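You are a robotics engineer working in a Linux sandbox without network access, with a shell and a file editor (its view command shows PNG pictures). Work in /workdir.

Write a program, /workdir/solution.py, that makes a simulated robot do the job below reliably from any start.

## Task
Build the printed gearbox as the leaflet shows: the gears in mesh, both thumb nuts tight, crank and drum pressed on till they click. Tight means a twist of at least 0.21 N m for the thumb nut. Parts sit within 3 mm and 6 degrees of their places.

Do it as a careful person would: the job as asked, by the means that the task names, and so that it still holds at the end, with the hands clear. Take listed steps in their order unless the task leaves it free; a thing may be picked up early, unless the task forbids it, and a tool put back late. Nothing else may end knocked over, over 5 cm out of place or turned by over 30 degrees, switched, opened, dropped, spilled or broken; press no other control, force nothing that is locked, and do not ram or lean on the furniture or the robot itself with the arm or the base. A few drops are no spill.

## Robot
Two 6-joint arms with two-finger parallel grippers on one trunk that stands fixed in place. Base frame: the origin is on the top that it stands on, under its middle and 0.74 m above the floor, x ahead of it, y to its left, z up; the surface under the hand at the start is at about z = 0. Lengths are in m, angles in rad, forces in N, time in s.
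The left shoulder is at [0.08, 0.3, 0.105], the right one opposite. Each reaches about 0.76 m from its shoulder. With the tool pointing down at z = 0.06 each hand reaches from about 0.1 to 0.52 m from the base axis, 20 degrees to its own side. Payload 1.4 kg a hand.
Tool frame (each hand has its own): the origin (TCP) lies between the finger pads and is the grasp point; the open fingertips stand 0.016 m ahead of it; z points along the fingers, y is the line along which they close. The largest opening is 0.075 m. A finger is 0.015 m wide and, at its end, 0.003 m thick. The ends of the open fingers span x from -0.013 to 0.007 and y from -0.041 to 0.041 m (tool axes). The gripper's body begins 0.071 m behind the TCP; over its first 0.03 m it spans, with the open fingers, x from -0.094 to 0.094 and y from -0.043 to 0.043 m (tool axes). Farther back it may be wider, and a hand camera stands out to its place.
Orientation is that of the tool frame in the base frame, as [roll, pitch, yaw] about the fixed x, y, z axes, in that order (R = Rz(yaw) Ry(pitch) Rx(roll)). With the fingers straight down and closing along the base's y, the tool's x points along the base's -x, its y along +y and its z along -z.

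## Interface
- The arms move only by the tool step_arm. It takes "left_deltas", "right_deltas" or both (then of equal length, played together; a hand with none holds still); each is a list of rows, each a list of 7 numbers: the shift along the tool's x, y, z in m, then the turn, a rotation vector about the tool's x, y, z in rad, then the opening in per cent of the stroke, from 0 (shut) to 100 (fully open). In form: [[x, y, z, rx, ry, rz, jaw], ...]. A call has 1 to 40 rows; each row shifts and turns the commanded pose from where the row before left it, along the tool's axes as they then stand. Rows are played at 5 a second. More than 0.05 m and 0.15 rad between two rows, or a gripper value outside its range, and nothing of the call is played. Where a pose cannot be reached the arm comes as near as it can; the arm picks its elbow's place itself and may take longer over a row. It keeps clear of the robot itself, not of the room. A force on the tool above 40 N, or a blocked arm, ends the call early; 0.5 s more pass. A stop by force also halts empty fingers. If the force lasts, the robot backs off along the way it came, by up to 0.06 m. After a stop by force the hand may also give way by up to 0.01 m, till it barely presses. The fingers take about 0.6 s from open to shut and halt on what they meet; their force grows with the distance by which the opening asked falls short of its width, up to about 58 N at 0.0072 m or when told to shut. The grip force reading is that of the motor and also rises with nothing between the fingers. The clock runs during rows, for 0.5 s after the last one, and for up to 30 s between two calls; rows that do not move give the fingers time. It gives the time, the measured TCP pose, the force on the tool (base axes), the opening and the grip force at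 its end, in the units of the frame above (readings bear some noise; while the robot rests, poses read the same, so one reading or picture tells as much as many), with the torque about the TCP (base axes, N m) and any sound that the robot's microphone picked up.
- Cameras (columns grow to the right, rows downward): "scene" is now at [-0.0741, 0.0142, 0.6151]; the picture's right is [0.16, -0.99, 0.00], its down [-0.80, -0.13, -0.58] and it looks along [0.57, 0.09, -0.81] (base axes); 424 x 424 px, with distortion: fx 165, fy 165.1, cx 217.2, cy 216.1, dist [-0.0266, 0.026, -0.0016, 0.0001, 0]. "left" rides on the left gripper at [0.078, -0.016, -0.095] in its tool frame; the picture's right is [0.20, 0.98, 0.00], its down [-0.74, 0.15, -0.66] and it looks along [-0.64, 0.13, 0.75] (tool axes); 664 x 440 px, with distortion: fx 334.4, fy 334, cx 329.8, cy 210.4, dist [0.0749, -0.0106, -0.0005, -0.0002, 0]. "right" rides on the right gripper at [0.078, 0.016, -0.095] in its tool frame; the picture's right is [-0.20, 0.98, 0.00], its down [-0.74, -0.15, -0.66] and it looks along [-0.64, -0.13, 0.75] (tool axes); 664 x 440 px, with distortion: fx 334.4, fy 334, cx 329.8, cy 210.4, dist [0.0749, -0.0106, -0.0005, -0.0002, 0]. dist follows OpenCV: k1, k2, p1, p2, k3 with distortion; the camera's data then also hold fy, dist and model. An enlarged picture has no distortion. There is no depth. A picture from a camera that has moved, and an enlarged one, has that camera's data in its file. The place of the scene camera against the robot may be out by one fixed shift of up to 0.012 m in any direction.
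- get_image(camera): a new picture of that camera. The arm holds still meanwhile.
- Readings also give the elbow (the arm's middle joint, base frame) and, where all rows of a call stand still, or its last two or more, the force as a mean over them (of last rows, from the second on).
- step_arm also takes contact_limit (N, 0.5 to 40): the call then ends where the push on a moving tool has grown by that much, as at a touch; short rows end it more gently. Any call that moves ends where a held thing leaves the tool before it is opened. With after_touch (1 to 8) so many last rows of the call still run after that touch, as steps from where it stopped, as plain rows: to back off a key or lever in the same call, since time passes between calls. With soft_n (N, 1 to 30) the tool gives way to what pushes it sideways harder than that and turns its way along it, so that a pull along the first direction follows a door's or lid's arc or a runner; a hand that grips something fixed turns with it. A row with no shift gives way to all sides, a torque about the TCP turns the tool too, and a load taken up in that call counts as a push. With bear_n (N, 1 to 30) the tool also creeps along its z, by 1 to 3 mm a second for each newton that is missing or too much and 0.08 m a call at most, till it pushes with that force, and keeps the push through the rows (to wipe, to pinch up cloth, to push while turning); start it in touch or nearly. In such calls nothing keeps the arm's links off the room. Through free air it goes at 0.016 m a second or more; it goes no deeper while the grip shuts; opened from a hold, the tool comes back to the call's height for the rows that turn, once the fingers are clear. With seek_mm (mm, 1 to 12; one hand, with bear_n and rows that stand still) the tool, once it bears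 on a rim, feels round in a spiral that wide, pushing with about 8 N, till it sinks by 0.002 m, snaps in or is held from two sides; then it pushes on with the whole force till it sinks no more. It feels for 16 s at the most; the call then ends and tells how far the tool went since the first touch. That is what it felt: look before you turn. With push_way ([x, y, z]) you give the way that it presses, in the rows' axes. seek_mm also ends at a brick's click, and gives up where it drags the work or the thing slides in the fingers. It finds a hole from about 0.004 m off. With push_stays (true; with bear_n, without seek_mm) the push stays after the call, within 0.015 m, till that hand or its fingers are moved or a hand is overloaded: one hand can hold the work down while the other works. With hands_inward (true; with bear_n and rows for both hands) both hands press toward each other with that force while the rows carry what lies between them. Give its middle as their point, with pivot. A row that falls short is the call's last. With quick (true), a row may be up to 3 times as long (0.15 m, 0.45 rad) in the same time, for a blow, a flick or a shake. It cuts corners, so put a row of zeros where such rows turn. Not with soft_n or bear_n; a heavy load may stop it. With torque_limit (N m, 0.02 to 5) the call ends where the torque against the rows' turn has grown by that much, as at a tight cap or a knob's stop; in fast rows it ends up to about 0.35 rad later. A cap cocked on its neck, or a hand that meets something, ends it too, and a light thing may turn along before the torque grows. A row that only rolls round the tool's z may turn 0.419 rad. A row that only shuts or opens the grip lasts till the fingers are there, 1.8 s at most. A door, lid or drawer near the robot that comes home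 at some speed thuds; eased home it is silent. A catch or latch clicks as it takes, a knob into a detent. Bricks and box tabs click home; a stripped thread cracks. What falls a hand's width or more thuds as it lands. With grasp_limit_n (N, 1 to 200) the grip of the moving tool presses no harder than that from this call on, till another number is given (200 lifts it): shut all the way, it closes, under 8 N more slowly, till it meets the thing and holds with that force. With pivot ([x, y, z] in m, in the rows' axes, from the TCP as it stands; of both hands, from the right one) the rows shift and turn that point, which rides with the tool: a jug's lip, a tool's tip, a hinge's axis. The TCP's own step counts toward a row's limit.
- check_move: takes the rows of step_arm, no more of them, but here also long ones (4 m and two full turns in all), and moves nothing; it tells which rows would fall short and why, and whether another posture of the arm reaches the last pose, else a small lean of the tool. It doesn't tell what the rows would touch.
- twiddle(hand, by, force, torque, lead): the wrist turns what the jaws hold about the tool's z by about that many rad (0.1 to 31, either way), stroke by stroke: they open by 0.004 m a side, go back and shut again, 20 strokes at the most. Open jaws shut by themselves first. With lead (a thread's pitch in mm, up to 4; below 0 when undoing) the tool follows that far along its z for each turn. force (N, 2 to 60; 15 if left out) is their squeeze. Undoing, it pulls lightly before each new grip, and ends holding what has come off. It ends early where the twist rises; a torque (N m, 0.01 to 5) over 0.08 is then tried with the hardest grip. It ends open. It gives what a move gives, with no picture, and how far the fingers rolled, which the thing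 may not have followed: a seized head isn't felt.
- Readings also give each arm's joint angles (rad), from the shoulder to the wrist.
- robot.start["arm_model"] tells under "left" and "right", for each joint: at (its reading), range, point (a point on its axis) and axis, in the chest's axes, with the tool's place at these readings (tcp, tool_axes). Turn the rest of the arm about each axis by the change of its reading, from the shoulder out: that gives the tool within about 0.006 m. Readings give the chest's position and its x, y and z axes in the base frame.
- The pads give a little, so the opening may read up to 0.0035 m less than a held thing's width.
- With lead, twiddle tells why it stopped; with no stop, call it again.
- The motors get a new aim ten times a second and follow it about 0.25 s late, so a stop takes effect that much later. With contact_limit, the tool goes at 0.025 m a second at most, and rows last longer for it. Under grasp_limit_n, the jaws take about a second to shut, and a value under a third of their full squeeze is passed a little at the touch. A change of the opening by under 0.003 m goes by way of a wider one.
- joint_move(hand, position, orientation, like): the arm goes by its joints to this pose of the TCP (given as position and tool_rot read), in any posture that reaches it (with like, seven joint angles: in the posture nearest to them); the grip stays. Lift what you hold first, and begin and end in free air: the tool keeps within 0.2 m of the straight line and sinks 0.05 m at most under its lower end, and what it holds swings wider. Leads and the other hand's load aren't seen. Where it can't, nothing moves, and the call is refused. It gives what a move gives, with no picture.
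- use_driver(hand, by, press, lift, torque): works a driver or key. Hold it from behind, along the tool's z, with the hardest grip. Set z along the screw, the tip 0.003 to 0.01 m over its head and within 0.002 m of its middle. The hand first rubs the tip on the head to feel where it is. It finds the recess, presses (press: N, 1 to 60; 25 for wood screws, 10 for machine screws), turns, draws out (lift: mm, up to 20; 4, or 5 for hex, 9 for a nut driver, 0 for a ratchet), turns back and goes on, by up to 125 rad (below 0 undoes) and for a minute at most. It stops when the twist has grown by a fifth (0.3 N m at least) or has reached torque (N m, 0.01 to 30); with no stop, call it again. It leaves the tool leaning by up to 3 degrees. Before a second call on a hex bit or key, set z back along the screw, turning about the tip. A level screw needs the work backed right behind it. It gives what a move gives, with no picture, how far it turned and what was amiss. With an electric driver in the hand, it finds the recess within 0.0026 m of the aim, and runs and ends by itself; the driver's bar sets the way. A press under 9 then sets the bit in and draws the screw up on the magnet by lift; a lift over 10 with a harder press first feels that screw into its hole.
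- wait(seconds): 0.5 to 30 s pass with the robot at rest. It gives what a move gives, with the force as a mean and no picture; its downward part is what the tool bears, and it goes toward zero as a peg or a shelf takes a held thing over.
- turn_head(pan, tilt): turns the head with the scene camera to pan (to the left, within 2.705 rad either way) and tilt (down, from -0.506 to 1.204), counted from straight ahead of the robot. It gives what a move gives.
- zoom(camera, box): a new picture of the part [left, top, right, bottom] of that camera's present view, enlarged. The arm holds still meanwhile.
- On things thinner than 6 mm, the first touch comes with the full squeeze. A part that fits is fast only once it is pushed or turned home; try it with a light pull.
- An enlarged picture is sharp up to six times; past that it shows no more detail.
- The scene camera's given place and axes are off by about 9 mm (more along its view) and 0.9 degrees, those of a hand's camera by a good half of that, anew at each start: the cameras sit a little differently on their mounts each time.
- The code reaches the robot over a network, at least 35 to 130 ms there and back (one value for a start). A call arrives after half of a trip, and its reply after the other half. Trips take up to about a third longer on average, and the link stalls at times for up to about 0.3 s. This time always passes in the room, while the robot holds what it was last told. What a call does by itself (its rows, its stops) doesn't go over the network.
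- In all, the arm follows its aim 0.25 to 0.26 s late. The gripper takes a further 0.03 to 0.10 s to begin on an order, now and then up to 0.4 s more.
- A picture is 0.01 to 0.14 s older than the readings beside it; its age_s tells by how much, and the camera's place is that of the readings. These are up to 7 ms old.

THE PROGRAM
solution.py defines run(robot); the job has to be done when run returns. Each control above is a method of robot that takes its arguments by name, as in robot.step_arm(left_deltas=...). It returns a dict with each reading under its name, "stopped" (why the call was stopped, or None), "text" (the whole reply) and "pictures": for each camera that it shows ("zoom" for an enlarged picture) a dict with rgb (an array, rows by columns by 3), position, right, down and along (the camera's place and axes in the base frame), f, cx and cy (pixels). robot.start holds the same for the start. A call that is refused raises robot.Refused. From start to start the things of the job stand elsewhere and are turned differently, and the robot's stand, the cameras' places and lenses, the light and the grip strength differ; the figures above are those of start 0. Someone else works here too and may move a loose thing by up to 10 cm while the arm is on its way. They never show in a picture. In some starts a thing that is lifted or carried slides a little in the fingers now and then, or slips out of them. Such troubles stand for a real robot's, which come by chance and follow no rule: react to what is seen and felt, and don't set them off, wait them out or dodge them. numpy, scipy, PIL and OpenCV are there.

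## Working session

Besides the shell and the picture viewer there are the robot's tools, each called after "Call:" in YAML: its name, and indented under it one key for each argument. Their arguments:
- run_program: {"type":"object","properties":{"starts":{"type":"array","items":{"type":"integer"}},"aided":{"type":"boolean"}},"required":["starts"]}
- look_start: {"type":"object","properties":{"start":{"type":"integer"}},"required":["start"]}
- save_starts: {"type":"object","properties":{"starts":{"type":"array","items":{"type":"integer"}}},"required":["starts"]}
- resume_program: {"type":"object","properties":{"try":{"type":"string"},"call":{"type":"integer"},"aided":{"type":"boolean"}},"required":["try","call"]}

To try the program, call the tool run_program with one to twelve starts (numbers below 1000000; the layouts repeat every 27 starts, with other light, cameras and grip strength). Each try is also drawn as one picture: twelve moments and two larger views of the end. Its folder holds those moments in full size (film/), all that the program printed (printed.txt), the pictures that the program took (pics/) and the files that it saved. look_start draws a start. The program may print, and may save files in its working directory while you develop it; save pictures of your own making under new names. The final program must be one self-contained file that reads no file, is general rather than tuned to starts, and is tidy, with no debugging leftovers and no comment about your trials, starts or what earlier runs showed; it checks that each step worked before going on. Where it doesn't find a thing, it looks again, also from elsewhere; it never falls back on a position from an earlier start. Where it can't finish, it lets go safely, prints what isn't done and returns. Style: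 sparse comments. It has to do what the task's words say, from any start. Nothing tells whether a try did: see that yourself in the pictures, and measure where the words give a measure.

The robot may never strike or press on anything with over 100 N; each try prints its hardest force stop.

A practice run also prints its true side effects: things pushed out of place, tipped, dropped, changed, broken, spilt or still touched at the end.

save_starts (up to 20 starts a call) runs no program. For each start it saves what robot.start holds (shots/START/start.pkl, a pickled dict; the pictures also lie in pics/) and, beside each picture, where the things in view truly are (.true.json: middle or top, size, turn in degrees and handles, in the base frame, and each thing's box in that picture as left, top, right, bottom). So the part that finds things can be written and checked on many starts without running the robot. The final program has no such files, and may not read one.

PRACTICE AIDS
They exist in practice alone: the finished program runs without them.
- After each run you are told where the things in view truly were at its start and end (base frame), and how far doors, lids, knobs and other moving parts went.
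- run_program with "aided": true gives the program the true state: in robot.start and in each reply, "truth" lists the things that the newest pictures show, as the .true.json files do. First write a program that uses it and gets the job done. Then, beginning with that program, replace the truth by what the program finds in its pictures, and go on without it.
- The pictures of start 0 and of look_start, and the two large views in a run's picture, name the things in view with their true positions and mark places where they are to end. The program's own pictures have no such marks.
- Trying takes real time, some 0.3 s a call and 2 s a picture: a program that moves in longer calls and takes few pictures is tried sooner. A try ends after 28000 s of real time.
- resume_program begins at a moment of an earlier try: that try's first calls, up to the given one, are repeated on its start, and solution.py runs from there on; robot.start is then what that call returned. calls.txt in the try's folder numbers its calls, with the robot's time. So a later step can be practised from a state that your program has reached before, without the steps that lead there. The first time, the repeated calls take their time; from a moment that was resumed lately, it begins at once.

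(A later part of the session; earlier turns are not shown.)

```bash
cd /workdir && cat src/i_job.py src/j_build.py
```

```text
WHEELS, PINION_PHASE = ('double gear', 'output gear'), {'input pinion': 0., 'double gear': 9 * DEG}
SNAPPING = ('crank', 'winding drum')
RELAY = 5.
# How a part may be let go over the table: its lean and its height.
RELEASES = [*product((0, 6, 13, 20, 28, 38, 48, 58, 72), [0]), (58, 12), (72, 12), (72, 24), *product((90, 97, 103, 120, 140, 160), [0])]
# after: what it costs to bring the part to its seat in each of the grasps.
Plan = namedtuple('Plan', 'cost arm part hold tilt way after')


def lift_of(step):
    """How far above its seat a part first meets what it goes on."""
    return (68 if step.kind in ('cover', *SNAPPING) else TOPS[step.spot]) - step.height


class Picker(Surveyor):
    """Takes parts from the table."""

    def driver(self):
        return [Part('input pinion', np.eye(4)), *[part for part in self.built if part.kind in PINION_PHASE]][-1]

    def step_of(self, kind):
        return next(step for step in STEPS[len(self.built):] if step.kind == kind)

    def seat_poses(self, step):
        spins = {'cover': np.array([0, np.pi]), 'crank': np.zeros(1)}.get(step.kind, YAWS)
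        if step.kind in WHEELS:
            # A gap of the wheel has to face a tooth of the pinion that drives it.
            spins = (9 + 18 * np.arange(20)) * DEG - (yaw_of(self.driver().T) + PINION_PHASE[self.driver().kind]) / 2
        return self.base @ flat(*SPOTS.get(step.spot, (0, 0)), step.height, spins)

    def pick_costs(self, arm, part, hold, tilt):
        """Ways down to a part, each as the grasp and two poses above it, and their costs."""
        G, righting = rescue_grasps(part, hold, tilt) if part.needs_rescue else (part.T @ grasps(part.kind, tilt), 0)
        top = np.ptp(apply(part.T, SHAPES[part.kind].vertices)[:, 2]) - (1.5 if part.needs_rescue else hold.height)
        ways = np.stack([G @ flat(0, 0, -back) for back in (0, top / 2 + 4, top + 22)], 1)
        costs = self.costs(arm, ways, self.obstacles(arm, part), part.opening(hold))
        if part.needs_rescue:
            balls, body = hand_balls(hold.width + 3, arm.mount), [block(flat(x, 0), 0, 0, r, z, 0) for x, r, z in COLUMNS[part.kind]]
            costs[clearance(body, apply(inv(part.T) @ ways[:, :2], balls[:, :3]), balls[:, 3]).min(1) < -1] = np.inf
            lean = np.maximum(np.maximum(righting / DEG - 50, (-62 if part.kind in WHEELS else -38) - righting / DEG), 0)
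            costs += np.abs(righting) * 2 + lean / 10 + 8 * np.searchsorted(FALLS[part.kind][:2], lean) + part.holds(tilt).index(hold)
        return ways, costs

    def place_costs(self, arm, grasp, step):
        seats, lift = self.seat_poses(step), lift_of(step) + 11
        ways = np.stack([shifted(seats @ grasp, UP * up) for up in (3.5, lift / 2, lift)], 1)
        cost = self.costs(arm, ways, self.obstacles(arm), HOLDS[step.kind].width + 8) + 2 * (1 - self.view_of_base(arm, ways[:, 2])) ** 2
        tilt = lean_of(-grasp)
        return seats, ways, cost + np.exp((tilt / DEG - 26) / 4) + 2 * RELAY * (tilt > STEEP and step.kind in STEEP_HOLDS)

    def onward(self, arm, step, tilt):
        """What it costs to bring a part to its seat in each grasp, at worst by way of the table."""
        tried = grasps(step.kind, tilt)[:None if step.kind == 'crank' and abs(tilt) < STEEP else 1]
        return np.minimum([self.place_costs(arm, grasp, step)[2].min() for grasp in tried], RELAY) + 5 * tilt ** 2

    def plan(self, parts, step, onward):
        """The easiest pick of one of the parts; onward keeps what has been worked out."""
        best = Plan(np.inf, *[None] * 6)
        for tilt, arm, part in product(TILTS, self.arms, parts):
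            if not part.needs_rescue and 5 * tilt ** 2 < best.cost and (arm, tilt) not in onward:
                onward[arm, tilt] = self.onward(arm, step, tilt)
            after = RELAY if part.needs_rescue else onward.get((arm, tilt), np.inf)
            for hold in part.holds(tilt) * int(np.min(after) < best.cost):
                ways, costs = self.pick_costs(arm, part, hold, tilt)
                costs += after
                if costs.min() < best.cost:
                    best = Plan(costs.min(), arm, part, hold, tilt, ways[costs.argmin()], after)
        return best

    def clearing(self, parts, step, cost):
        """The pick of another loose part, if taking it away makes one of these much easier to get."""
        apart = lambda other: min(clearance(blocks_of(other.kind, other.T), part.middle[None] * (1, 1, 0), 0) for part in parts)
        loose, near = self.loose, sorted((other for other in self.loose if other not in parts and apart(other) < 70), key=apart)
        self.loose = [other for other in loose if other not in near]
        gain = cost - self.plan(parts, step, {}).cost if near else 0
        self.loose = loose
        plans = (self.plan([other], self.step_of(other.kind), {}) for other in near if gain > 10)
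        return next((plan for plan in plans if plan.cost < 16), None)

    def fetch(self, step):
        """Picks up a fallen part of this kind, else the one that is easiest to bring to its seat, or first what
        lies in its way. Gives the arm that holds it."""
        for astray in (True, False):
            parts = [part for part in self.loose if part.kind == step.kind and part.astray == astray]
            plan = self.plan(parts, step, {})
            if parts and plan.cost > 20:
                plan = self.clearing(parts, step, min(plan.cost, 99)) or plan
            if plan.arm:
                log('STEP', *step[:2], plan.arm.name, 'cost', float(plan.cost), 'tilt', plan.tilt / DEG, plan.hold[:3], pz(plan.part.T), 'ASTRAY' * bool(astray), ('CLEARING ' + plan.part.kind) * (plan.part not in parts))  #DEV
                with self.trying(plan.arm, plan.way[0]):
                    self.pick(*plan)
                return plan.arm
        for part in [part for part in self.loose if part.kind == step.kind]:
            self.mislay(part, self.loose)
        self.stale = True
        raise Trouble(f'no {step.kind} is in reach')

    def pick(self, cost, arm, part, hold, tilt, way, after):
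        kind, blocks, hover = part.kind, self.obstacles(arm, part), arm.chain.solve(way[-1])
        arm.opening = opening = part.opening(hold)
        above = self.rise(arm, hover, blocks)[-1]
        if self.leeway(arm, hover, blocks, opening) < 25 and self.in_view(arm, arm.chain.forward(above), part.middle[None]):
            self.travel(arm, above, way[::-2])
            if self.sight_part(arm, part) > 25:
                raise NoWay(f'the {kind} has been moved')
        self.travel(arm, way[-1], way[:1])
        for look in range(5):
            moved = self.sight_part(arm, part)
            if moved > 25:
                raise NoWay(f'the {kind} has been moved')
            ways, costs = self.pick_costs(arm, part, hold, tilt)
            costs += after + 4 * np.linalg.norm(ways[:, 0, :3, :3] - arm.T[:3, :3], axis=(1, 2)) ** 2
            grasp, near, hover = ways[costs.argmin()]
            if costs.min() > 1.4 * cost + 8:
                raise NoWay(f'the {kind} cannot be taken this way')
            if look and moved < 2.5:
                break
            arm.line(hover @ flat(0, 0, 10), speed=15)
        arm.line(near, grasp, speed=10)
        arm.settle(grasp, PAD)
        log('  grasp miss', apply(inv(grasp), apply(arm.T, PAD)) - PAD)  #DEV
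        arm.grip(0)
        log('  gap', float(arm.gap), 'of', hold.width)  #DEV
        if not hold.width - 5 < arm.gap < hold.width + 3:
            arm.grip(opening)
            arm.line(hover, speed=15)
            raise Trouble(f'the fingers missed the {kind}')
        self.loose.remove(part)
        H = inv(arm.T) @ part.T
        H = shifted(H, (0, -apply(H, (hold.x, 0, hold.height))[1], 0))
        arm.held = Part(kind, right_way_up(kind, H, -UP), astray=part.astray)
        arm.line(shifted(arm.T, UP * 4), shifted(arm.T, UP * 30) if part.astray else hover, speed=15)

    def sight_held(self, arm):
        """Finds how the part lies in the fingers; tells whether it was seen."""
        part = arm.held
        view = arm.look(middle_of(part.kind, arm.T @ part.T), SHAPES[part.kind].radius + 12)
        T = arm.T @ part.T
        if part.kind == 'cover':
            fit = fit_plate(view, SHAPES['cover'], T, (2, 3, 1, 3, 1.5, 2))
        else:
            slides = np.array([(0, 0, 0), (0, 0, 4), (0, 0, -4), (0, 0, 8), (0, 0, -8), (4, 0, 0), (-4, 0, 0)]) @ arm.T[:3, :3].T
            fit = locate(view, part.kind, T, (2, 2, 8, 2, 2, 2), 3, slides)
        snap('held', view, fit)  #DEV
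        log('  held', part.kind, 'share', fit.share, 'n', int(fit.count), 'support', fit.support, 'moved', twist(inv(T) @ fit.T) / np.repeat([DEG, 1], 3), 'lean', lean_of(fit.T) / DEG, truth(part.kind, middle_of(part.kind, fit.T)))  #DEV
        if fit.share > .4:
            part.T = inv(arm.T) @ fit.T
        return fit.share > .4

    def rests(self, arm, step):
        """Ways to leave the held part on the table, the best first: cost, how it will lie, and the tool's poses there and above."""
        kind, grasp, blocks = arm.held.kind, inv(arm.held.T), self.obstacles(arm)
        cells, width = self.room.cells(35), min(SHAPES[kind].radius, 42)
        places = flat(0, 0, 0, YAWS[::2]) + pose(cells[:, None]) - np.eye(4)
        spine = apply(places, box(np.linspace(-1, 1, 5) * (SHAPES[kind].radius - width), [0], [4]))
        room, aside = (clearance(things, spine, width) for things in (blocks, BODY + self.room.walls))
        ease = np.min([((np.linalg.norm(cells[:, :2] - other.chain.foot, axis=1) - 290) / 90) ** 2 + self.onward(other, step, 0).min() for other in self.arms], 0)
        free = (room > 10) & (self.room.space(spine).min(-1) > width + 10)
        ease = np.where(free, ease[:, None] + 4 * np.exp(-np.abs(room) / 20) + 20 * np.exp(-np.abs(aside) / 25), np.inf)
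        best = np.argsort(ease.min(1))[:60]
        places, ease = places[best], ease[best]
        options, askew = [], lean_of(-grasp) / DEG
        pivot = unit(grasp[:3, 1] * (1, 1, 0)) * np.copysign(1, np.cross(UP, grasp[:3, 2]) @ grasp[:3, 1])
        for lean, height in RELEASES:
            fall = np.searchsorted(FALLS[kind][:2], lean)
            risk = lean / 6 + 12 * fall + height / 5
            if (not lean or askew > max(lean, 37)) and not (height and fall) and (len(options) < 8 or risk < options[7][0]):
                released, lying = (resting(kind, rot(pivot * angle * DEG)) for angle in (lean, FALLS[kind][1 + fall] * bool(fall)))
                ways = np.stack([shifted(places @ released @ grasp, UP * lift) for lift in (height, 35)], 2)
                costs = self.costs(arm, ways.reshape(-1, 2, 4, 4), blocks, arm.gap + 10).reshape(ways.shape[:2]) + ease + risk
                options += [(cost.min(), Part(kind, place[cost.argmin()] @ lying, astray=bool(fall)), way[cost.argmin()])
                            for cost, place, way in zip(costs, places, ways) if cost.min() < np.inf]
                options.sort(key=lambda option: option[0])
        return options[:12]

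    def set_down(self, arm):
        """Puts the held part, as nearly upright as may be, on a free patch of the table from where it can be brought to its seat."""
        kind, onward = arm.held.kind, {}
        step = self.step_of(kind)
        options = self.rests(arm, step)
        if not options:
            raise Trouble(f'there is no room for the {kind}')
        cost, part, way = min(options, key=lambda option: option[0] + min(self.plan([option[1]], step, onward).cost, 40))
        planned = way[0] @ arm.held.T
        log('SET DOWN', kind, pz(planned), 'cost', float(cost), 'tool tilt', lean_of(-way[0]) / DEG, 'will lie', pz(part.T))  #DEV
        with self.trying(arm, way[0]):
            self.travel(arm, way[1], way[:1])
            self.sight_held(arm)
            T = way[0] @ arm.held.T
            T = pose(T[:3, 3], rot(np.clip(np.cross(T[:3, 2], planned[:3, 2]), -.15, .15)) @ T[:3, :3])
            goal = shifted(T, UP * (underside(kind, planned) - underside(kind, T))) @ inv(arm.held.T)
            arm.line(shifted(goal, UP * 8), speed=10)
            arm.line(shifted(goal, UP * -3), speed=6, free=False)
        self.loose.append(part)
        if lean_of(planned) > 25 * DEG:
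            self.mislay(part, self.loose)
        arm.grip(arm.gap + 20)
        arm.line(shifted(arm.T, UP * 3) @ flat(0, 0, -35), speed=15, free=False)

    def holder(self):
        return next((arm for arm in self.arms if arm.held), None)


# Where a hole may lie from where it was seen.
MISSES = box(np.arange(-4, 4.1, .5), np.arange(-4, 4.1, .5), [0])


def within_play(offsets):
    return np.exp(-(np.linalg.norm(offsets[..., :2], axis=-1) / 1.25) ** 4)


class Job(Picker):
    """Puts the parts on the base."""

    def place(self, arm, step):
        kind, lift = step.kind, lift_of(step)
        seats, ways, costs = self.place_costs(arm, inv(arm.held.T), step)
        if costs.min() > RELAY + 1 or arm.held.needs_rescue or arm.held.kind != kind:
            return self.set_down(arm)
        seat, way = inv(self.base) @ seats[costs.argmin()], ways[costs.argmin()]
        lookout, planned = way[2], arm.held.T
        if kind == 'cover':
            sides = np.array([[shifted(way[2], self.base[:3, 1] * side)] for side in (-60, 60)])
            lookout = sides[self.costs(arm, sides, self.obstacles(arm), None).argmin(), 0]
        with self.trying(arm, way[0]):
            self.travel(arm, lookout, way[:1])
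            if not self.sight_held(arm):
                self.set_down(arm)
                raise Trouble(f'the {kind} was not well held')
            if np.abs(twist(inv(planned) @ arm.held.T) / (.1, .1, 1, 4, 4, 4)).max() > 1:
                return
            base = self.sight_base(arm, arm.look())
            if kind in WHEELS:
                self.sight_seated(arm, self.driver(), base, [0])
                seat = inv(self.base) @ min(self.seat_poses(step), key=lambda T: abs(yaw_of(inv(self.base @ seat) @ T)))
            DEV['seat'] = seat  #DEV
            held, part, goal = arm.held, Part(kind, seat, step.spot), base @ seat @ inv(arm.held.T)
            with suppress(Dropped):
                goal = self.insert(arm, goal, lift)
            arm.grip(HOLDS[kind].width + 8)
            self.built.append(part)
            arm.line(shifted(goal, UP * (lift + 10)), speed=15, free=False)
            arm.regain()
            height = self.check(arm, part, [0, 7, lift])
            if height > 3.8:
                arm.line(shifted(goal, UP * height), speed=10)
                arm.grip(0)
                if abs(arm.gap - HOLDS[kind].width + 1) < 4:
                    arm.held = held
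                    self.built.pop()
                else:
                    arm.grip(HOLDS[kind].width + 8)
                    self.mislay(part, self.built)
                arm.line(shifted(goal, UP * (lift + 10)), speed=10, free=False)
                raise Trouble(f'the {kind} does not sit right')

    def insert(self, arm, goal, lift):
        """Brings the held part down on its pin. Where it catches, it is lifted and tried a little aside. Gives the tool's pose."""
        kind, tip = arm.held.kind, arm.held.T[:3, 3]
        if kind == 'thumb nut':
            # It sinks too little to go by sight, so the top of the post is felt first.
            aside = shifted(goal, 4.5 * unit(goal[:3, 1] * (1, 1, 0)))
            arm.line(shifted(aside, UP * (lift + 4)), speed=10)
            goal = shifted(goal, UP * np.clip(self.press(arm, aside, -2) - lift, -3, 3))
            arm.line(shifted(aside, UP * (lift + 6)), speed=10, free=False)
        odds = (1 + (MISSES ** 2).sum(1) / 3) ** -2.5
        turns = {'cover': .5, **dict.fromkeys(WHEELS, 4.5)}.get(kind, 0) * DEG * np.array([0, 0, 0, 1, -1, 2, 0, -2, 0])
        for turn in turns:
            aim = shifted(spun(goal, apply(goal, tip), turn), MISSES[(within_play(MISSES[:, None] - MISSES) @ odds).argmax()])
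            arm.line(shifted(aim, UP * (lift + 6)), speed=10)
            arm.line(shifted(aim, UP * (lift + 2.5)), speed=10)
            arm.settle(shifted(aim, UP * (lift + 2.5)), tip, .7, 3)
            tried = apply(arm.T, tip) - apply(goal, tip)
            log('  over', tried, 'aim', apply(aim, tip) - apply(goal, tip), float(turn / DEG))  #DEV
            if DEV.get('aided') and odds.max() == 1: arm.look(); log('  true', truth(kind, middle_of(kind, arm.T @ arm.held.T)), truth('base', middle_of('base', goal @ arm.held.T @ inv(DEV['seat']))))  #DEV
            height = self.lower(arm, aim, lift)
            if height is None:
                return aim
            odds *= 1 - .9 * within_play(MISSES - tried) * (height > lift - 5)
            arm.line(shifted(aim, UP * (lift + 8)), speed=10, free=False)
        raise Trouble(f'the {kind} does not go on')

    @staticmethod
    def press(arm, goal, level, by=()):
        """Sends the tool down to a level above goal; tells at which height it stands, allowing for the arm's flex."""
        arm.line(*by, shifted(goal, UP * level), speed=6, free=False)
        lag = (apply(arm.T, PAD) - apply(goal, PAD))[2] - level
        log('  lower' if not len(by) else '  twisted', float(level), 'height', float(level + lag + .35 * max(lag, 0)), apply(arm.T, PAD) - apply(goal, PAD), 'F', arm.force)  #DEV
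        return level + lag + .35 * max(lag, 0)

    def lower(self, arm, goal, lift):
        """Lets the held part down from just over its pin; gives the height at which it stuck, if it did."""
        kind, seat = arm.held.kind, apply(goal, arm.held.T[:3, 3])
        arm.heard = ''
        for k, level in enumerate([*np.arange(lift - 6.5, 3, -12), -2.5]):
            limit = max(level + 3.2, 2.5 if kind == 'thumb nut' else 3.3)
            height = self.press(arm, goal, level)
            if height > limit and k and kind not in ('cover', *SNAPPING):
                swings = spun(shifted(goal, UP * level), seat, np.array([-8, 8] if kind in WHEELS else [-15, 15]) * DEG)
                height = self.press(arm, goal, level, swings[arm.margin(arm.chain.solve(swings)) > .02])
            if height > limit and not (k and kind in SNAPPING):
                return height
        for depth in (5, 8) * (kind in SNAPPING):
            if re.search('snap|click', arm.heard):
                return None
            height = self.press(arm, goal, -depth)
        return height if height > limit else None

    def sight_seated(self, arm, part, base, heights):
        """How far above its seat a part on the base is seen, if at all. Its turn is noted."""
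        T = base @ part.T
        view = arm.look(middle_of(part.kind, T), SHAPES[part.kind].radius + 22)
        if arm.held:
            view.hide(SHAPES[arm.held.kind].hulls, arm.T @ arm.held.T, 6)
        for other in self.built[self.built.index(part) + 1:]:
            view.hide([v for v, *_ in shade(other.kind)], base @ other.T, 3)
        fit = locate(view, part.kind, T, (.6, .6, 10, 1, 1, 3), 3, np.outer(heights, UP))
        snap('seated', view, fit)  #DEV
        log('  seated', part.kind, 'share', fit.share, 'n', int(fit.count), 'off', twist(inv(T) @ fit.T) / np.repeat([DEG, 1], 3), 'yawsd', float(fit.cover[2, 2] ** .5 / DEG), truth(part.kind, middle_of(part.kind, T)))  #DEV
        if fit.share > .5 and fit.cover[2, 2] < DEG ** 2:
            part.T = part.T @ flat(0, 0, 0, yaw_of(inv(T) @ fit.T))
        if fit.share > .35:
            return (inv(T) @ fit.T)[2, 3]

    def check(self, arm, part, heights):
        """How far above its seat the newest part is. If it is not to be seen, also from elsewhere, it counts as fallen."""
        for roll in (None, .9, -.9):
            with suppress(Trouble):
                base = self.sight_base(arm, arm.look()) if roll is None else self.overlook(arm, 115, part.T[0, 3], roll)
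                height = self.sight_seated(arm, part, base, heights)
                if height is not None and (roll is None or height < 3.8):
                    return height
        self.mislay(part, self.built)
        raise Trouble(f'the {part.kind} is not on its seat')

    def strokes(self, arm, nut, tilt):
        """The longest run of grasps, clockwise round a nut, that this arm can pass through, and its cost."""
        seat = self.base @ flat(*SPOTS[nut.spot], 55)
        G = spun(seat @ grasps(nut.kind, tilt)[0], seat[:3, 3], np.arange(120) * 6 * DEG)
        costs = np.tile(self.costs(arm, np.stack([G[:60], shifted(G[:60], UP * 28)], 1), self.obstacles(arm, nut), 38), 2)
        run = max(np.split(np.arange(120), np.nonzero(costs > costs.min() + 2)[0]), key=len)[1:41]
        return (costs[run].mean() + 5 * tilt ** 2 + (12 / len(run)) ** 2 if len(run) > 8 else np.inf), arm, G[run]

    def tighten(self, nut):
        """Screws a nut down stroke by stroke till it is tight."""
        cost, arm, arc = min((self.strokes(arm, nut, tilt) for tilt in TILTS[:8] for arm in self.arms), key=lambda plan: plan[0])
        if cost == np.inf:
            raise Trouble('the thumb nut is out of reach')
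        log('TIGHTEN', nut.spot, arm.name, 'cost', float(cost), 'arc', 6 * len(arc), 'tilt', lean_of(-arc[0]) / DEG)  #DEV
        middle = len(arc) // 2
        with self.trying(arm, arc[middle]):
            arm.opening = 40
            self.travel(arm, shifted(arc[middle], UP * 28), arc[middle:middle + 1])
            arc = self.sight_base(arm, arm.look()) @ inv(self.base) @ arc
            arm.line(shifted(arc[middle], UP * 2.5), speed=10)
            first, last = (self.barred(arm, arm.chain.solve(half)) for half in (arc[middle::-1], arc[middle:]))
            if len(arc) - first - last < 9:
                raise NoWay('the thumb nut cannot be turned from here')
            try:
                tight = self.screw(arm, arc[first:len(arc) - last], middle - first)
            finally:
                arm.grip(38)
                arm.line(shifted(arm.T, UP * 28), speed=15, free=False)
                arm.regain()
            nut.T = flat(*SPOTS[nut.spot], 54)
            if self.check(arm, nut, [0, 3.5, 7]) > 3.3 or not tight:
                raise Trouble('the thumb nut does not screw down')

    def screw(self, arm, arc, at):
        """Makes strokes along the arc; tells whether the nut got tight."""
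        idle, turned, limit = [], 0, .24
        while turned < 9 * 360:
            arm.grip(38)
            arm.line(*shifted(arc[at::-1], UP * 2.5), spin=.145)
            arm.grip(0)
            if not 23 < arm.gap < 31:
                break
            try:
                arm.line(*shifted(arc[1:-3], UP * np.linspace(2, 0, len(arc) - 4)[:, None]), spin=.13, free=False, torque_limit=limit)
                idle.append(arm.torque[2])
                at = len(arc) - 4
            except Stopped as stop:
                at = np.linalg.norm((arc - arm.T)[:, :3, :3], axis=(1, 2)).argmin()
                if 'torque' not in str(stop):
                    raise
                at, tight = self.snug(arm, arc, at, max(.45, np.median(idle or 0) + .35))
                log('  snug', int(turned + 6 * at), DEV.pop('snug', ''))  #DEV
                if tight:
                    return True
                limit = min(limit + .05, .4)
            turned += 6 * at
            log('  stroke', int(turned), 'Tz %.2f' % arm.torque[2], 'F', arm.force, 'miss', apply(arm.T, PAD) - apply(arc[at], PAD), 'gap', float(arm.gap))  #DEV
        return False

    @staticmethod
    def snug(arm, arc, at, torque):
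        """Turns on by small steps till the twist is there; tells where it ended and whether it is."""
        for at in range(at + 1, min(at + 5, len(arc))):
            for T in between(arc[at - 1], arc[at], 3)[1:]:
                arm.line(T, speed=6, free=False)
                DEV.setdefault('snug', []).append(float(arm.torque[2]))  #DEV
                if arm.torque[2] > torque:
                    return at, True
        return at, False

    def mount(self, step):
        """Brings a step as far as it goes in one try; tells whether it is done."""
        index = STEPS.index(step)
        if self.stale:
            self.survey()
        for part in [part for part in self.loose if part.kind == step.kind and part.astray]:
            seat = min(self.seat_poses(step), key=lambda T: np.linalg.norm(T - part.T))
            if len(self.built) == index and np.abs((seat - part.T)[:3, 2:] / (.1, 3.5)).max() < 1:
                self.loose.remove(part)
                self.built.append(Part(step.kind, inv(self.base) @ seat, step.spot))
        if len(self.built) == index:
            try:
                self.place(self.holder() or self.fetch(step), step)
            except Dropped as drop:
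                self.stale, self.accident = True, drop.place
                raise
        if len(self.built) > index and step.kind == 'thumb nut':
            self.tighten(self.built[-1])
        return len(self.built) > index

    def retire(self):
        """Puts down what is still held and takes the hands clear."""
        arm = self.holder()
        if arm:
            self.set_down(arm)
        for arm in self.arms * bool(self.room):
            self.travel(arm, SALUTE)


def run(robot):
    robot = Spy(robot)  #DEV
    job, to_do = Job(robot), list(STEPS)
    DEV['job'], DEV['aided'] = job, bool(DEV['truth'])  #DEV
    try:
        job.persist(job.begin)
        while to_do:
            keep_job(job)  #DEV
            job.persist(job.mount, to_do[0])
            del to_do[0]
        print('The gearbox is built.')
    except Trouble as trouble:
        print(f'Given up: {trouble}. Not done:', ', '.join(f'{step.kind} on {step.spot}' for step in to_do))
    try:
        job.persist(job.retire)
    except Trouble as trouble:
        print(f'The hands are not clear: {trouble}.')
    log('DONE' if not to_do else 'FAILED', 'real', time.time() - DEV['start'])  #DEV
    DEV['truth'] = []; job.head.look(apply(job.base, (0, 0, 40)), 170); log('truth', DEV['truth'])  #DEV
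```

```bash
cd /workdir && cat src/d_arm.py
```

```text
class Trouble(Exception):
    """A step that has to be tried afresh."""


class Stopped(Trouble):
    """A move that ended before its goal."""


class Dropped(Stopped):
    """A move during which the part left the fingers."""

    def __init__(self, kind, place):
        super().__init__(f'the {kind} slipped out of the fingers')
        self.place = place


class NoWay(Trouble):
    """A move that was given up before it began."""


class Calibration:
    """A Kalman filter over what the readings leave out. For each arm: the camera's mount, six joint offsets
    and three sags. Then the scene camera's mount, and the turn and place of the gearbox base."""
    BASE = slice(36, 39)

    def __init__(self):
        arm = np.r_[[.5 * DEG] * 3, 3.5, 3.5, 4.5, np.array([2.5] * 6 + [1.3, 1.3, 1.]) * DEG]
        self.x, self.cover = np.zeros(39), np.diag(np.r_[arm, arm, [.8 * DEG] * 3, 7, 7, 10, 0, 0, 0] ** 2)

    @property
    def base(self):
        yaw, x, y = self.x[self.BASE]
        return flat(x, y, 0, yaw)

    def set_base(self, T):
        self.x[self.BASE], self.cover[self.BASE], self.cover[:, self.BASE] = (yaw_of(T), *T[:2, 3]), 0, 0
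        self.loosen_base(10, 40)

    def loosen_base(self, degrees, mm):
        self.cover[self.BASE, self.BASE] += np.diag([degrees * DEG, mm, mm]) ** 2

    def update(self, H, miss, noise):
        S = H @ self.cover @ H.T
        surprise = miss @ np.linalg.solve(S + noise, miss) / len(miss)
        gain = np.linalg.solve(S + noise * max(1, surprise / 3), H @ self.cover).T
        self.x += gain @ miss
        self.cover -= gain @ H @ self.cover
        self.cover = (self.cover + self.cover.T) / 2


class Camera:
    """A camera whose true pose is learnt from what it sees."""

    def __init__(self, robot, name, calibration, states):
        self.robot, self.name, self.calibration, self.states = robot, name, calibration, states
        self.lens = robot.start['pictures'][name]
        self.table = table_chroma(self.lens)

    @property
    def slip(self):
        return untwist(self.calibration.x[self.states[:6]])

    def zoom(self, point, span):
        """The whole picture, or span mm around a point."""
        lens, size = self.lens, np.array(self.lens['rgb'].shape[1::-1])
        corner, extent = np.zeros(2), size
        if point is not None:
            X = apply(inv(self.camera), point)
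            ray = X[:2] / max(X[2], 20)
            extent = size * np.clip(2 * span * lens['f'] / max(X[2], 20) / size[1], 1 / 6, 1)
            middle = ray * (1 + lens['dist'][0] * min(ray @ ray, 1)) * lens['f'] + (lens['cx'], lens['cy'])
            corner = np.clip(middle - extent / 2, 0, size - extent)
        return self.robot.zoom(camera=self.name, box=[float(v) for v in (*corner, *(corner + extent))])

    def twists(self):
        """How the camera moves in the room with each state of the calibration."""
        G = np.zeros((6, len(self.calibration.x)))
        G[:, self.states[:6]] = adjoint(self.camera)
        return G

    def effects(self, T, is_base):
        """How something at T seems to move, along its own axes, with each state of the calibration."""
        H = -adjoint(inv(T)) @ self.twists()
        if is_base:
            H[2, -3], H[3:5, -2:] = 1, T[:2, :2].T
        return H

    def doubt(self, T, is_base=False):
        H = self.effects(T, is_base)
        return np.sqrt(np.diag(H @ self.calibration.cover @ H.T)) / np.repeat([DEG, 1], 3)

    def learn(self, view, fit, place=None):
        """Takes in the sight of the base, or of something upright on the table near a place; gives its pose after that."""
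        is_base = place is None
        expected = self.calibration.base if is_base else flat(*place[:2], 0, yaw_of(fit.T))
        H = self.effects(expected, is_base)
        play = H[:, self.states[6:12]] * .13 * DEG
        doubt = np.array([.1 * DEG] * 3 + [.4] * 3 if is_base else [.1 * DEG, .1 * DEG, 1e3, 5, 5, .4])
        noise = fit.cover * (1 if is_base else 4) + play @ play.T + np.diag(doubt ** 2)
        self.calibration.update(H, twist(inv(expected) @ fit.T), noise)
        seen = inv(view.camera) @ fit.T
        view.camera = self.camera
        return view.camera @ seen


class Head(Camera):
    def __init__(self, robot, calibration):
        super().__init__(robot, 'scene', calibration, np.arange(30, 36))
        self.mount = camera_of(self.lens)

    @property
    def camera(self):
        return self.mount @ self.slip

    def look(self, point=None, span=0.):
        view = View(self.zoom(point, span)['pictures']['zoom'], self.table)
        self.mount, view.camera = view.camera, view.camera @ self.slip
        return view


class Arm(Camera):
    """One arm and its camera. Its poses and joint angles are the true ones, as far as they are known."""
    PLAY = np.array([.14, 0, 0, 0, .14, 0]) * DEG
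    LAG = np.array([.08, .25, .2, .4, .5, .55]) * DEG + PLAY

    def __init__(self, robot, hand, calibration):
        super().__init__(robot, hand, calibration, np.arange(15) + (0 if hand == 'left' else 15))
        self.chain = Chain(robot.start['arm_model'][hand], np.array(robot.start['chest position']) * 1e3)
        self.angles, self.slack, self.bias, self.lag = np.zeros((4, 6))
        self.held, self.width, self.adrift, self.heard = None, 0., False, ''
        self.read(robot.start)
        self.command, self.opening = self.reading, 75.
        self.mount = inv(self.reading) @ camera_of(self.lens)
        self.limbs = self.cover_limbs()

    def cover_limbs(self):
        """Balls (x, y, z, radius) around the upper arm, the forearm and the wrist in the square posture."""
        _, shoulder, elbow, pitch, hinge, roll = self.chain.points
        axis = np.array([roll[0], roll[1], hinge[2]])
        housing = [(elbow + (x, -y, z), elbow + (x, y, z), 2, r) for x, y, z, r in ((0, 30, 0, 48), (0, 32, 68, 50), (45, 18, 64, 44))]
        runs = [[(shoulder + 60 * UP, elbow, 6, 44)], [*housing, (elbow + 50 * UP, pitch, 7, 42)],
                [(pitch - 40 * UP, axis, 2, 38), (axis, axis + (76, 0, 0), 4, 40)]]
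        return [np.vstack([np.c_[np.linspace(a, b, n), np.full(n, r)] for a, b, n, r in link]) for link in runs]

    def balls(self, q, gap=None):
        """Centres and radii of balls around the arm: as it is, with its load, or else empty and open by gap."""
        M, hand = self.chain.links(q), hand_balls(min(gap or self.gap, 75), self.mount)
        if self.held and gap is None:
            corners = SHAPES[self.held.kind].outermost
            hand = np.vstack([hand, np.c_[apply(self.held.T, corners), np.ones(len(corners))]])
        parts = [(M[5] @ self.chain.tcp, hand), *zip(M[1:4], self.limbs)]
        return np.concatenate([apply(T, b[:, :3]) for T, b in parts], -2), np.concatenate([b[:, 3] for _, b in parts])

    def links(self):
        """Centres and radii of the balls around the upper arm and the forearm."""
        return [values[-sum(map(len, self.limbs)):-len(self.limbs[-1])] for values in self.balls(self.q)]

    def read(self, reply):
        get = lambda name: np.array(reply[f'{self.name}_{name}'])
        self.note(pose(get('position') * 1e3, Rotation.from_euler('xyz', get('tool_rot')).as_matrix()), get('joint angles')[Chain.USED])
        self.gap, self.force, self.torque = get('finger_gap') * 1e3, get('wrist_force'), get('torque')
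        self.heard += ''.join(re.findall('heard: .*', reply['text']))
        return reply

    def note(self, reading, angles):
        self.reading, finer = reading, self.chain.solve(reading)
        self.turn_motors(finer if np.abs(finer - angles).max() < .05 else angles)

    def turn_motors(self, angles):
        self.slack, self.angles = np.clip(self.slack + self.angles - angles, -self.PLAY, self.PLAY), angles

    def error(self, q):
        x = self.calibration.x[self.states[6:]]
        error = x[:6] + 0 * q
        error[..., 1:4] += x[6:9] * self.chain.levers(q)
        return error

    @property
    def q(self):
        return self.angles + self.error(self.angles) + self.slack

    @property
    def T(self):
        return self.chain.forward(self.q)

    @property
    def eye(self):
        """The camera in the tool's frame."""
        return self.mount @ self.slip

    @property
    def camera(self):
        return self.T @ self.eye

    def margin(self, q):
        return self.chain.margin(q - self.error(q))

    def rows(self, poses):
        """The rows for these poses, rounded as the robot takes them, and where they end."""
        rows, end = [], self.command
        for T in poses:
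            turn, shift = np.round(twist(inv(end) @ T).reshape(2, 3) / [[1], [1e3]], 4)
            rows.append([*map(float, shift), *map(float, turn), float(min(self.opening / .75, 100))])
            end = end @ pose(shift * 1e3, rot(turn))
        return rows, end

    def play(self, poses, **options):
        rows, self.command = self.rows(poses)
        reply = self.read(self.robot.step_arm(**{self.name + '_deltas': rows}, **options))
        stop = reply['stopped'] or 'out of reach' * ('out of reach' in reply['text'])
        if stop:
            self.command, self.adrift = self.reading, True
        if self.held and (self.gap < self.width - 4 or 'left the tool' in stop):
            drop = Dropped(self.held.kind, self.T[:3, 3] * (1, 1, 0))
            self.grip(self.width + 8)
            raise drop
        if stop:
            raise Stopped(stop)

    def follow(self, path, speed=35., spin=.11, free=True, **options):
        """Runs through the joint angles of path, gently at both ends, making up for the joints' friction."""
        path = np.vstack([self.q, path])
        path = np.vstack([np.linspace(a, b, 8, endpoint=False) for a, b in zip(path, path[1:])] + [path[-1]])
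        T = self.chain.forward(path)
        turn = np.linalg.norm(rotvec(T[:-1, :3, :3].swapaxes(1, 2) @ T[1:, :3, :3]), axis=1)
        run = np.r_[0, np.cumsum(np.maximum(np.linalg.norm(np.diff(T[:, :3, 3], axis=0), axis=1) / speed, turn / spin) + 1e-9)]
        count = int(run[-1] + 2) if run[-1] < 2 else int(run[-1] + 3.3)
        pace = np.minimum(.33 * np.minimum(np.arange(count) + 1, count - np.arange(count)), 1)
        goals = np.stack([np.interp(np.cumsum(pace) / pace.sum() * run[-1], run, q) for q in path.T], 1)
        motors, aims = goals - self.error(goals - self.error(goals)), []
        for step, motor in zip(np.diff(goals, axis=0, prepend=path[:1]), motors):
            self.lag = np.clip(self.lag + 8 * step, -self.LAG, self.LAG)
            aims.append(np.clip(motor + self.lag + self.bias, self.chain.limits[:, 0] + .004, self.chain.limits[:, 1] - .004))
        poses = self.bridged(list(self.chain.forward(np.array(aims + aims[-1:] * (speed < 20)))))
        for motor in motors[:-2]:
            self.turn_motors(motor)
        for k in range(0, len(poses), 40):
            self.play(poses[k:k + 40], **options)
        DEV.setdefault('moves', []).append((self.name, path[0], path[-1], self.q, aims[-1] - self.angles, self.lag, self.bias, free, speed, self.gap))  #DEV
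        if free:
            self.bias = np.clip(self.bias + .5 * (path[-1] - self.q), -3 * DEG, 3 * DEG)

    def bridged(self, poses):
        """Fills in rows wherever one would be too long."""
        filled = []
        for A, B in zip([self.command, *poses], poses):
            step = twist(inv(A) @ B)
            filled += list(between(A, B, int(max(np.linalg.norm(step[:3]) / .148, np.linalg.norm(step[3:]) / 49)) + 2)[1:])
        return filled

    def line(self, *poses, **options):
        """Straight moves through the poses."""
        way = [between(A, B, int(np.linalg.norm(twist(inv(A) @ B) * np.repeat([200, 1], 3)) / 12) + 2)[1:] for A, B in zip([self.T, *poses], poses)]
        path = self.chain.solve(np.concatenate(way))
        if self.margin(path).min() < -.02:
            raise Trouble('the arm does not reach there')
        self.follow(path, **options)

    def settle(self, T, point=(0, 0, 0), tolerance=.8, tries=4):
        """Nudges the tool till one of its points is over where it would be at T."""
        for _ in range(tries):
            miss = apply(T, point) - apply(self.T, point)
            if np.hypot(*miss[:2]) < tolerance and abs(miss[2]) < 2.5:
                break
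            self.line(T, speed=15)

    def regain(self):
        """Tells the arm its pose outright after the robot has shifted the commanded one by itself."""
        if self.adrift:
            with suppress(self.robot.Refused):
                self.read(self.robot.joint_move(hand=self.name, position=(self.command[:3, 3] / 1e3).tolist(), like=np.insert(self.angles, 2, 0.).tolist(),
                                                orientation=Rotation.from_matrix(self.command[:3, :3]).as_euler('xyz').tolist()))
                self.adrift = False

    def grip(self, opening):
        self.opening, self.held = opening, None
        with suppress(Stopped):
            self.play([self.command])
        self.width = self.gap

    def look(self, point=None, span=0.):
        view = View(self.zoom(point, span)['pictures']['zoom'], self.table)
        self.note(view.camera @ inv(self.mount), self.angles)
        view.camera = self.camera
        doubt = np.sqrt(np.diag(self.calibration.cover)[self.states[3:5]].max())
        view.hide(fingers(self.gap) + [PALM], self.T, view.f / 115 * (.3 + doubt))
        return view

    def twists(self):
        points, axes = self.chain.lines(self.q)
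        joints = np.c_[axes, np.cross(points, axes)].T
        G = super().twists()
        G[:, self.states[6:]] = np.c_[joints, joints[:, 1:4] * self.chain.levers(self.angles)]
        return G

    def find_fingers(self, view):
        """Fixes the camera's mount by the outline of the open fingers."""
        bare = view.fork(0)
        bare.hide([PALM], self.T, 25)
        shape = Shape([(v, 'black', False) for v in fingers(self.gap)])
        fit = max((Fit(bare, shape, self.T, (.5, .5, .5, 4, 4, 4), reach) for reach in (24, 12)), key=lambda f: f.count)
        if fit.share < .5:
            return False
        H = np.zeros((6, len(self.calibration.x)))
        H[:, self.states[:6]] = -adjoint(self.eye)
        self.calibration.update(H, twist(inv(self.T) @ fit.T), fit.cover + np.diag([.5 * DEG] * 3 + [.7, .4, 1.2]) ** 2)
        view.camera = self.camera
        return True
```

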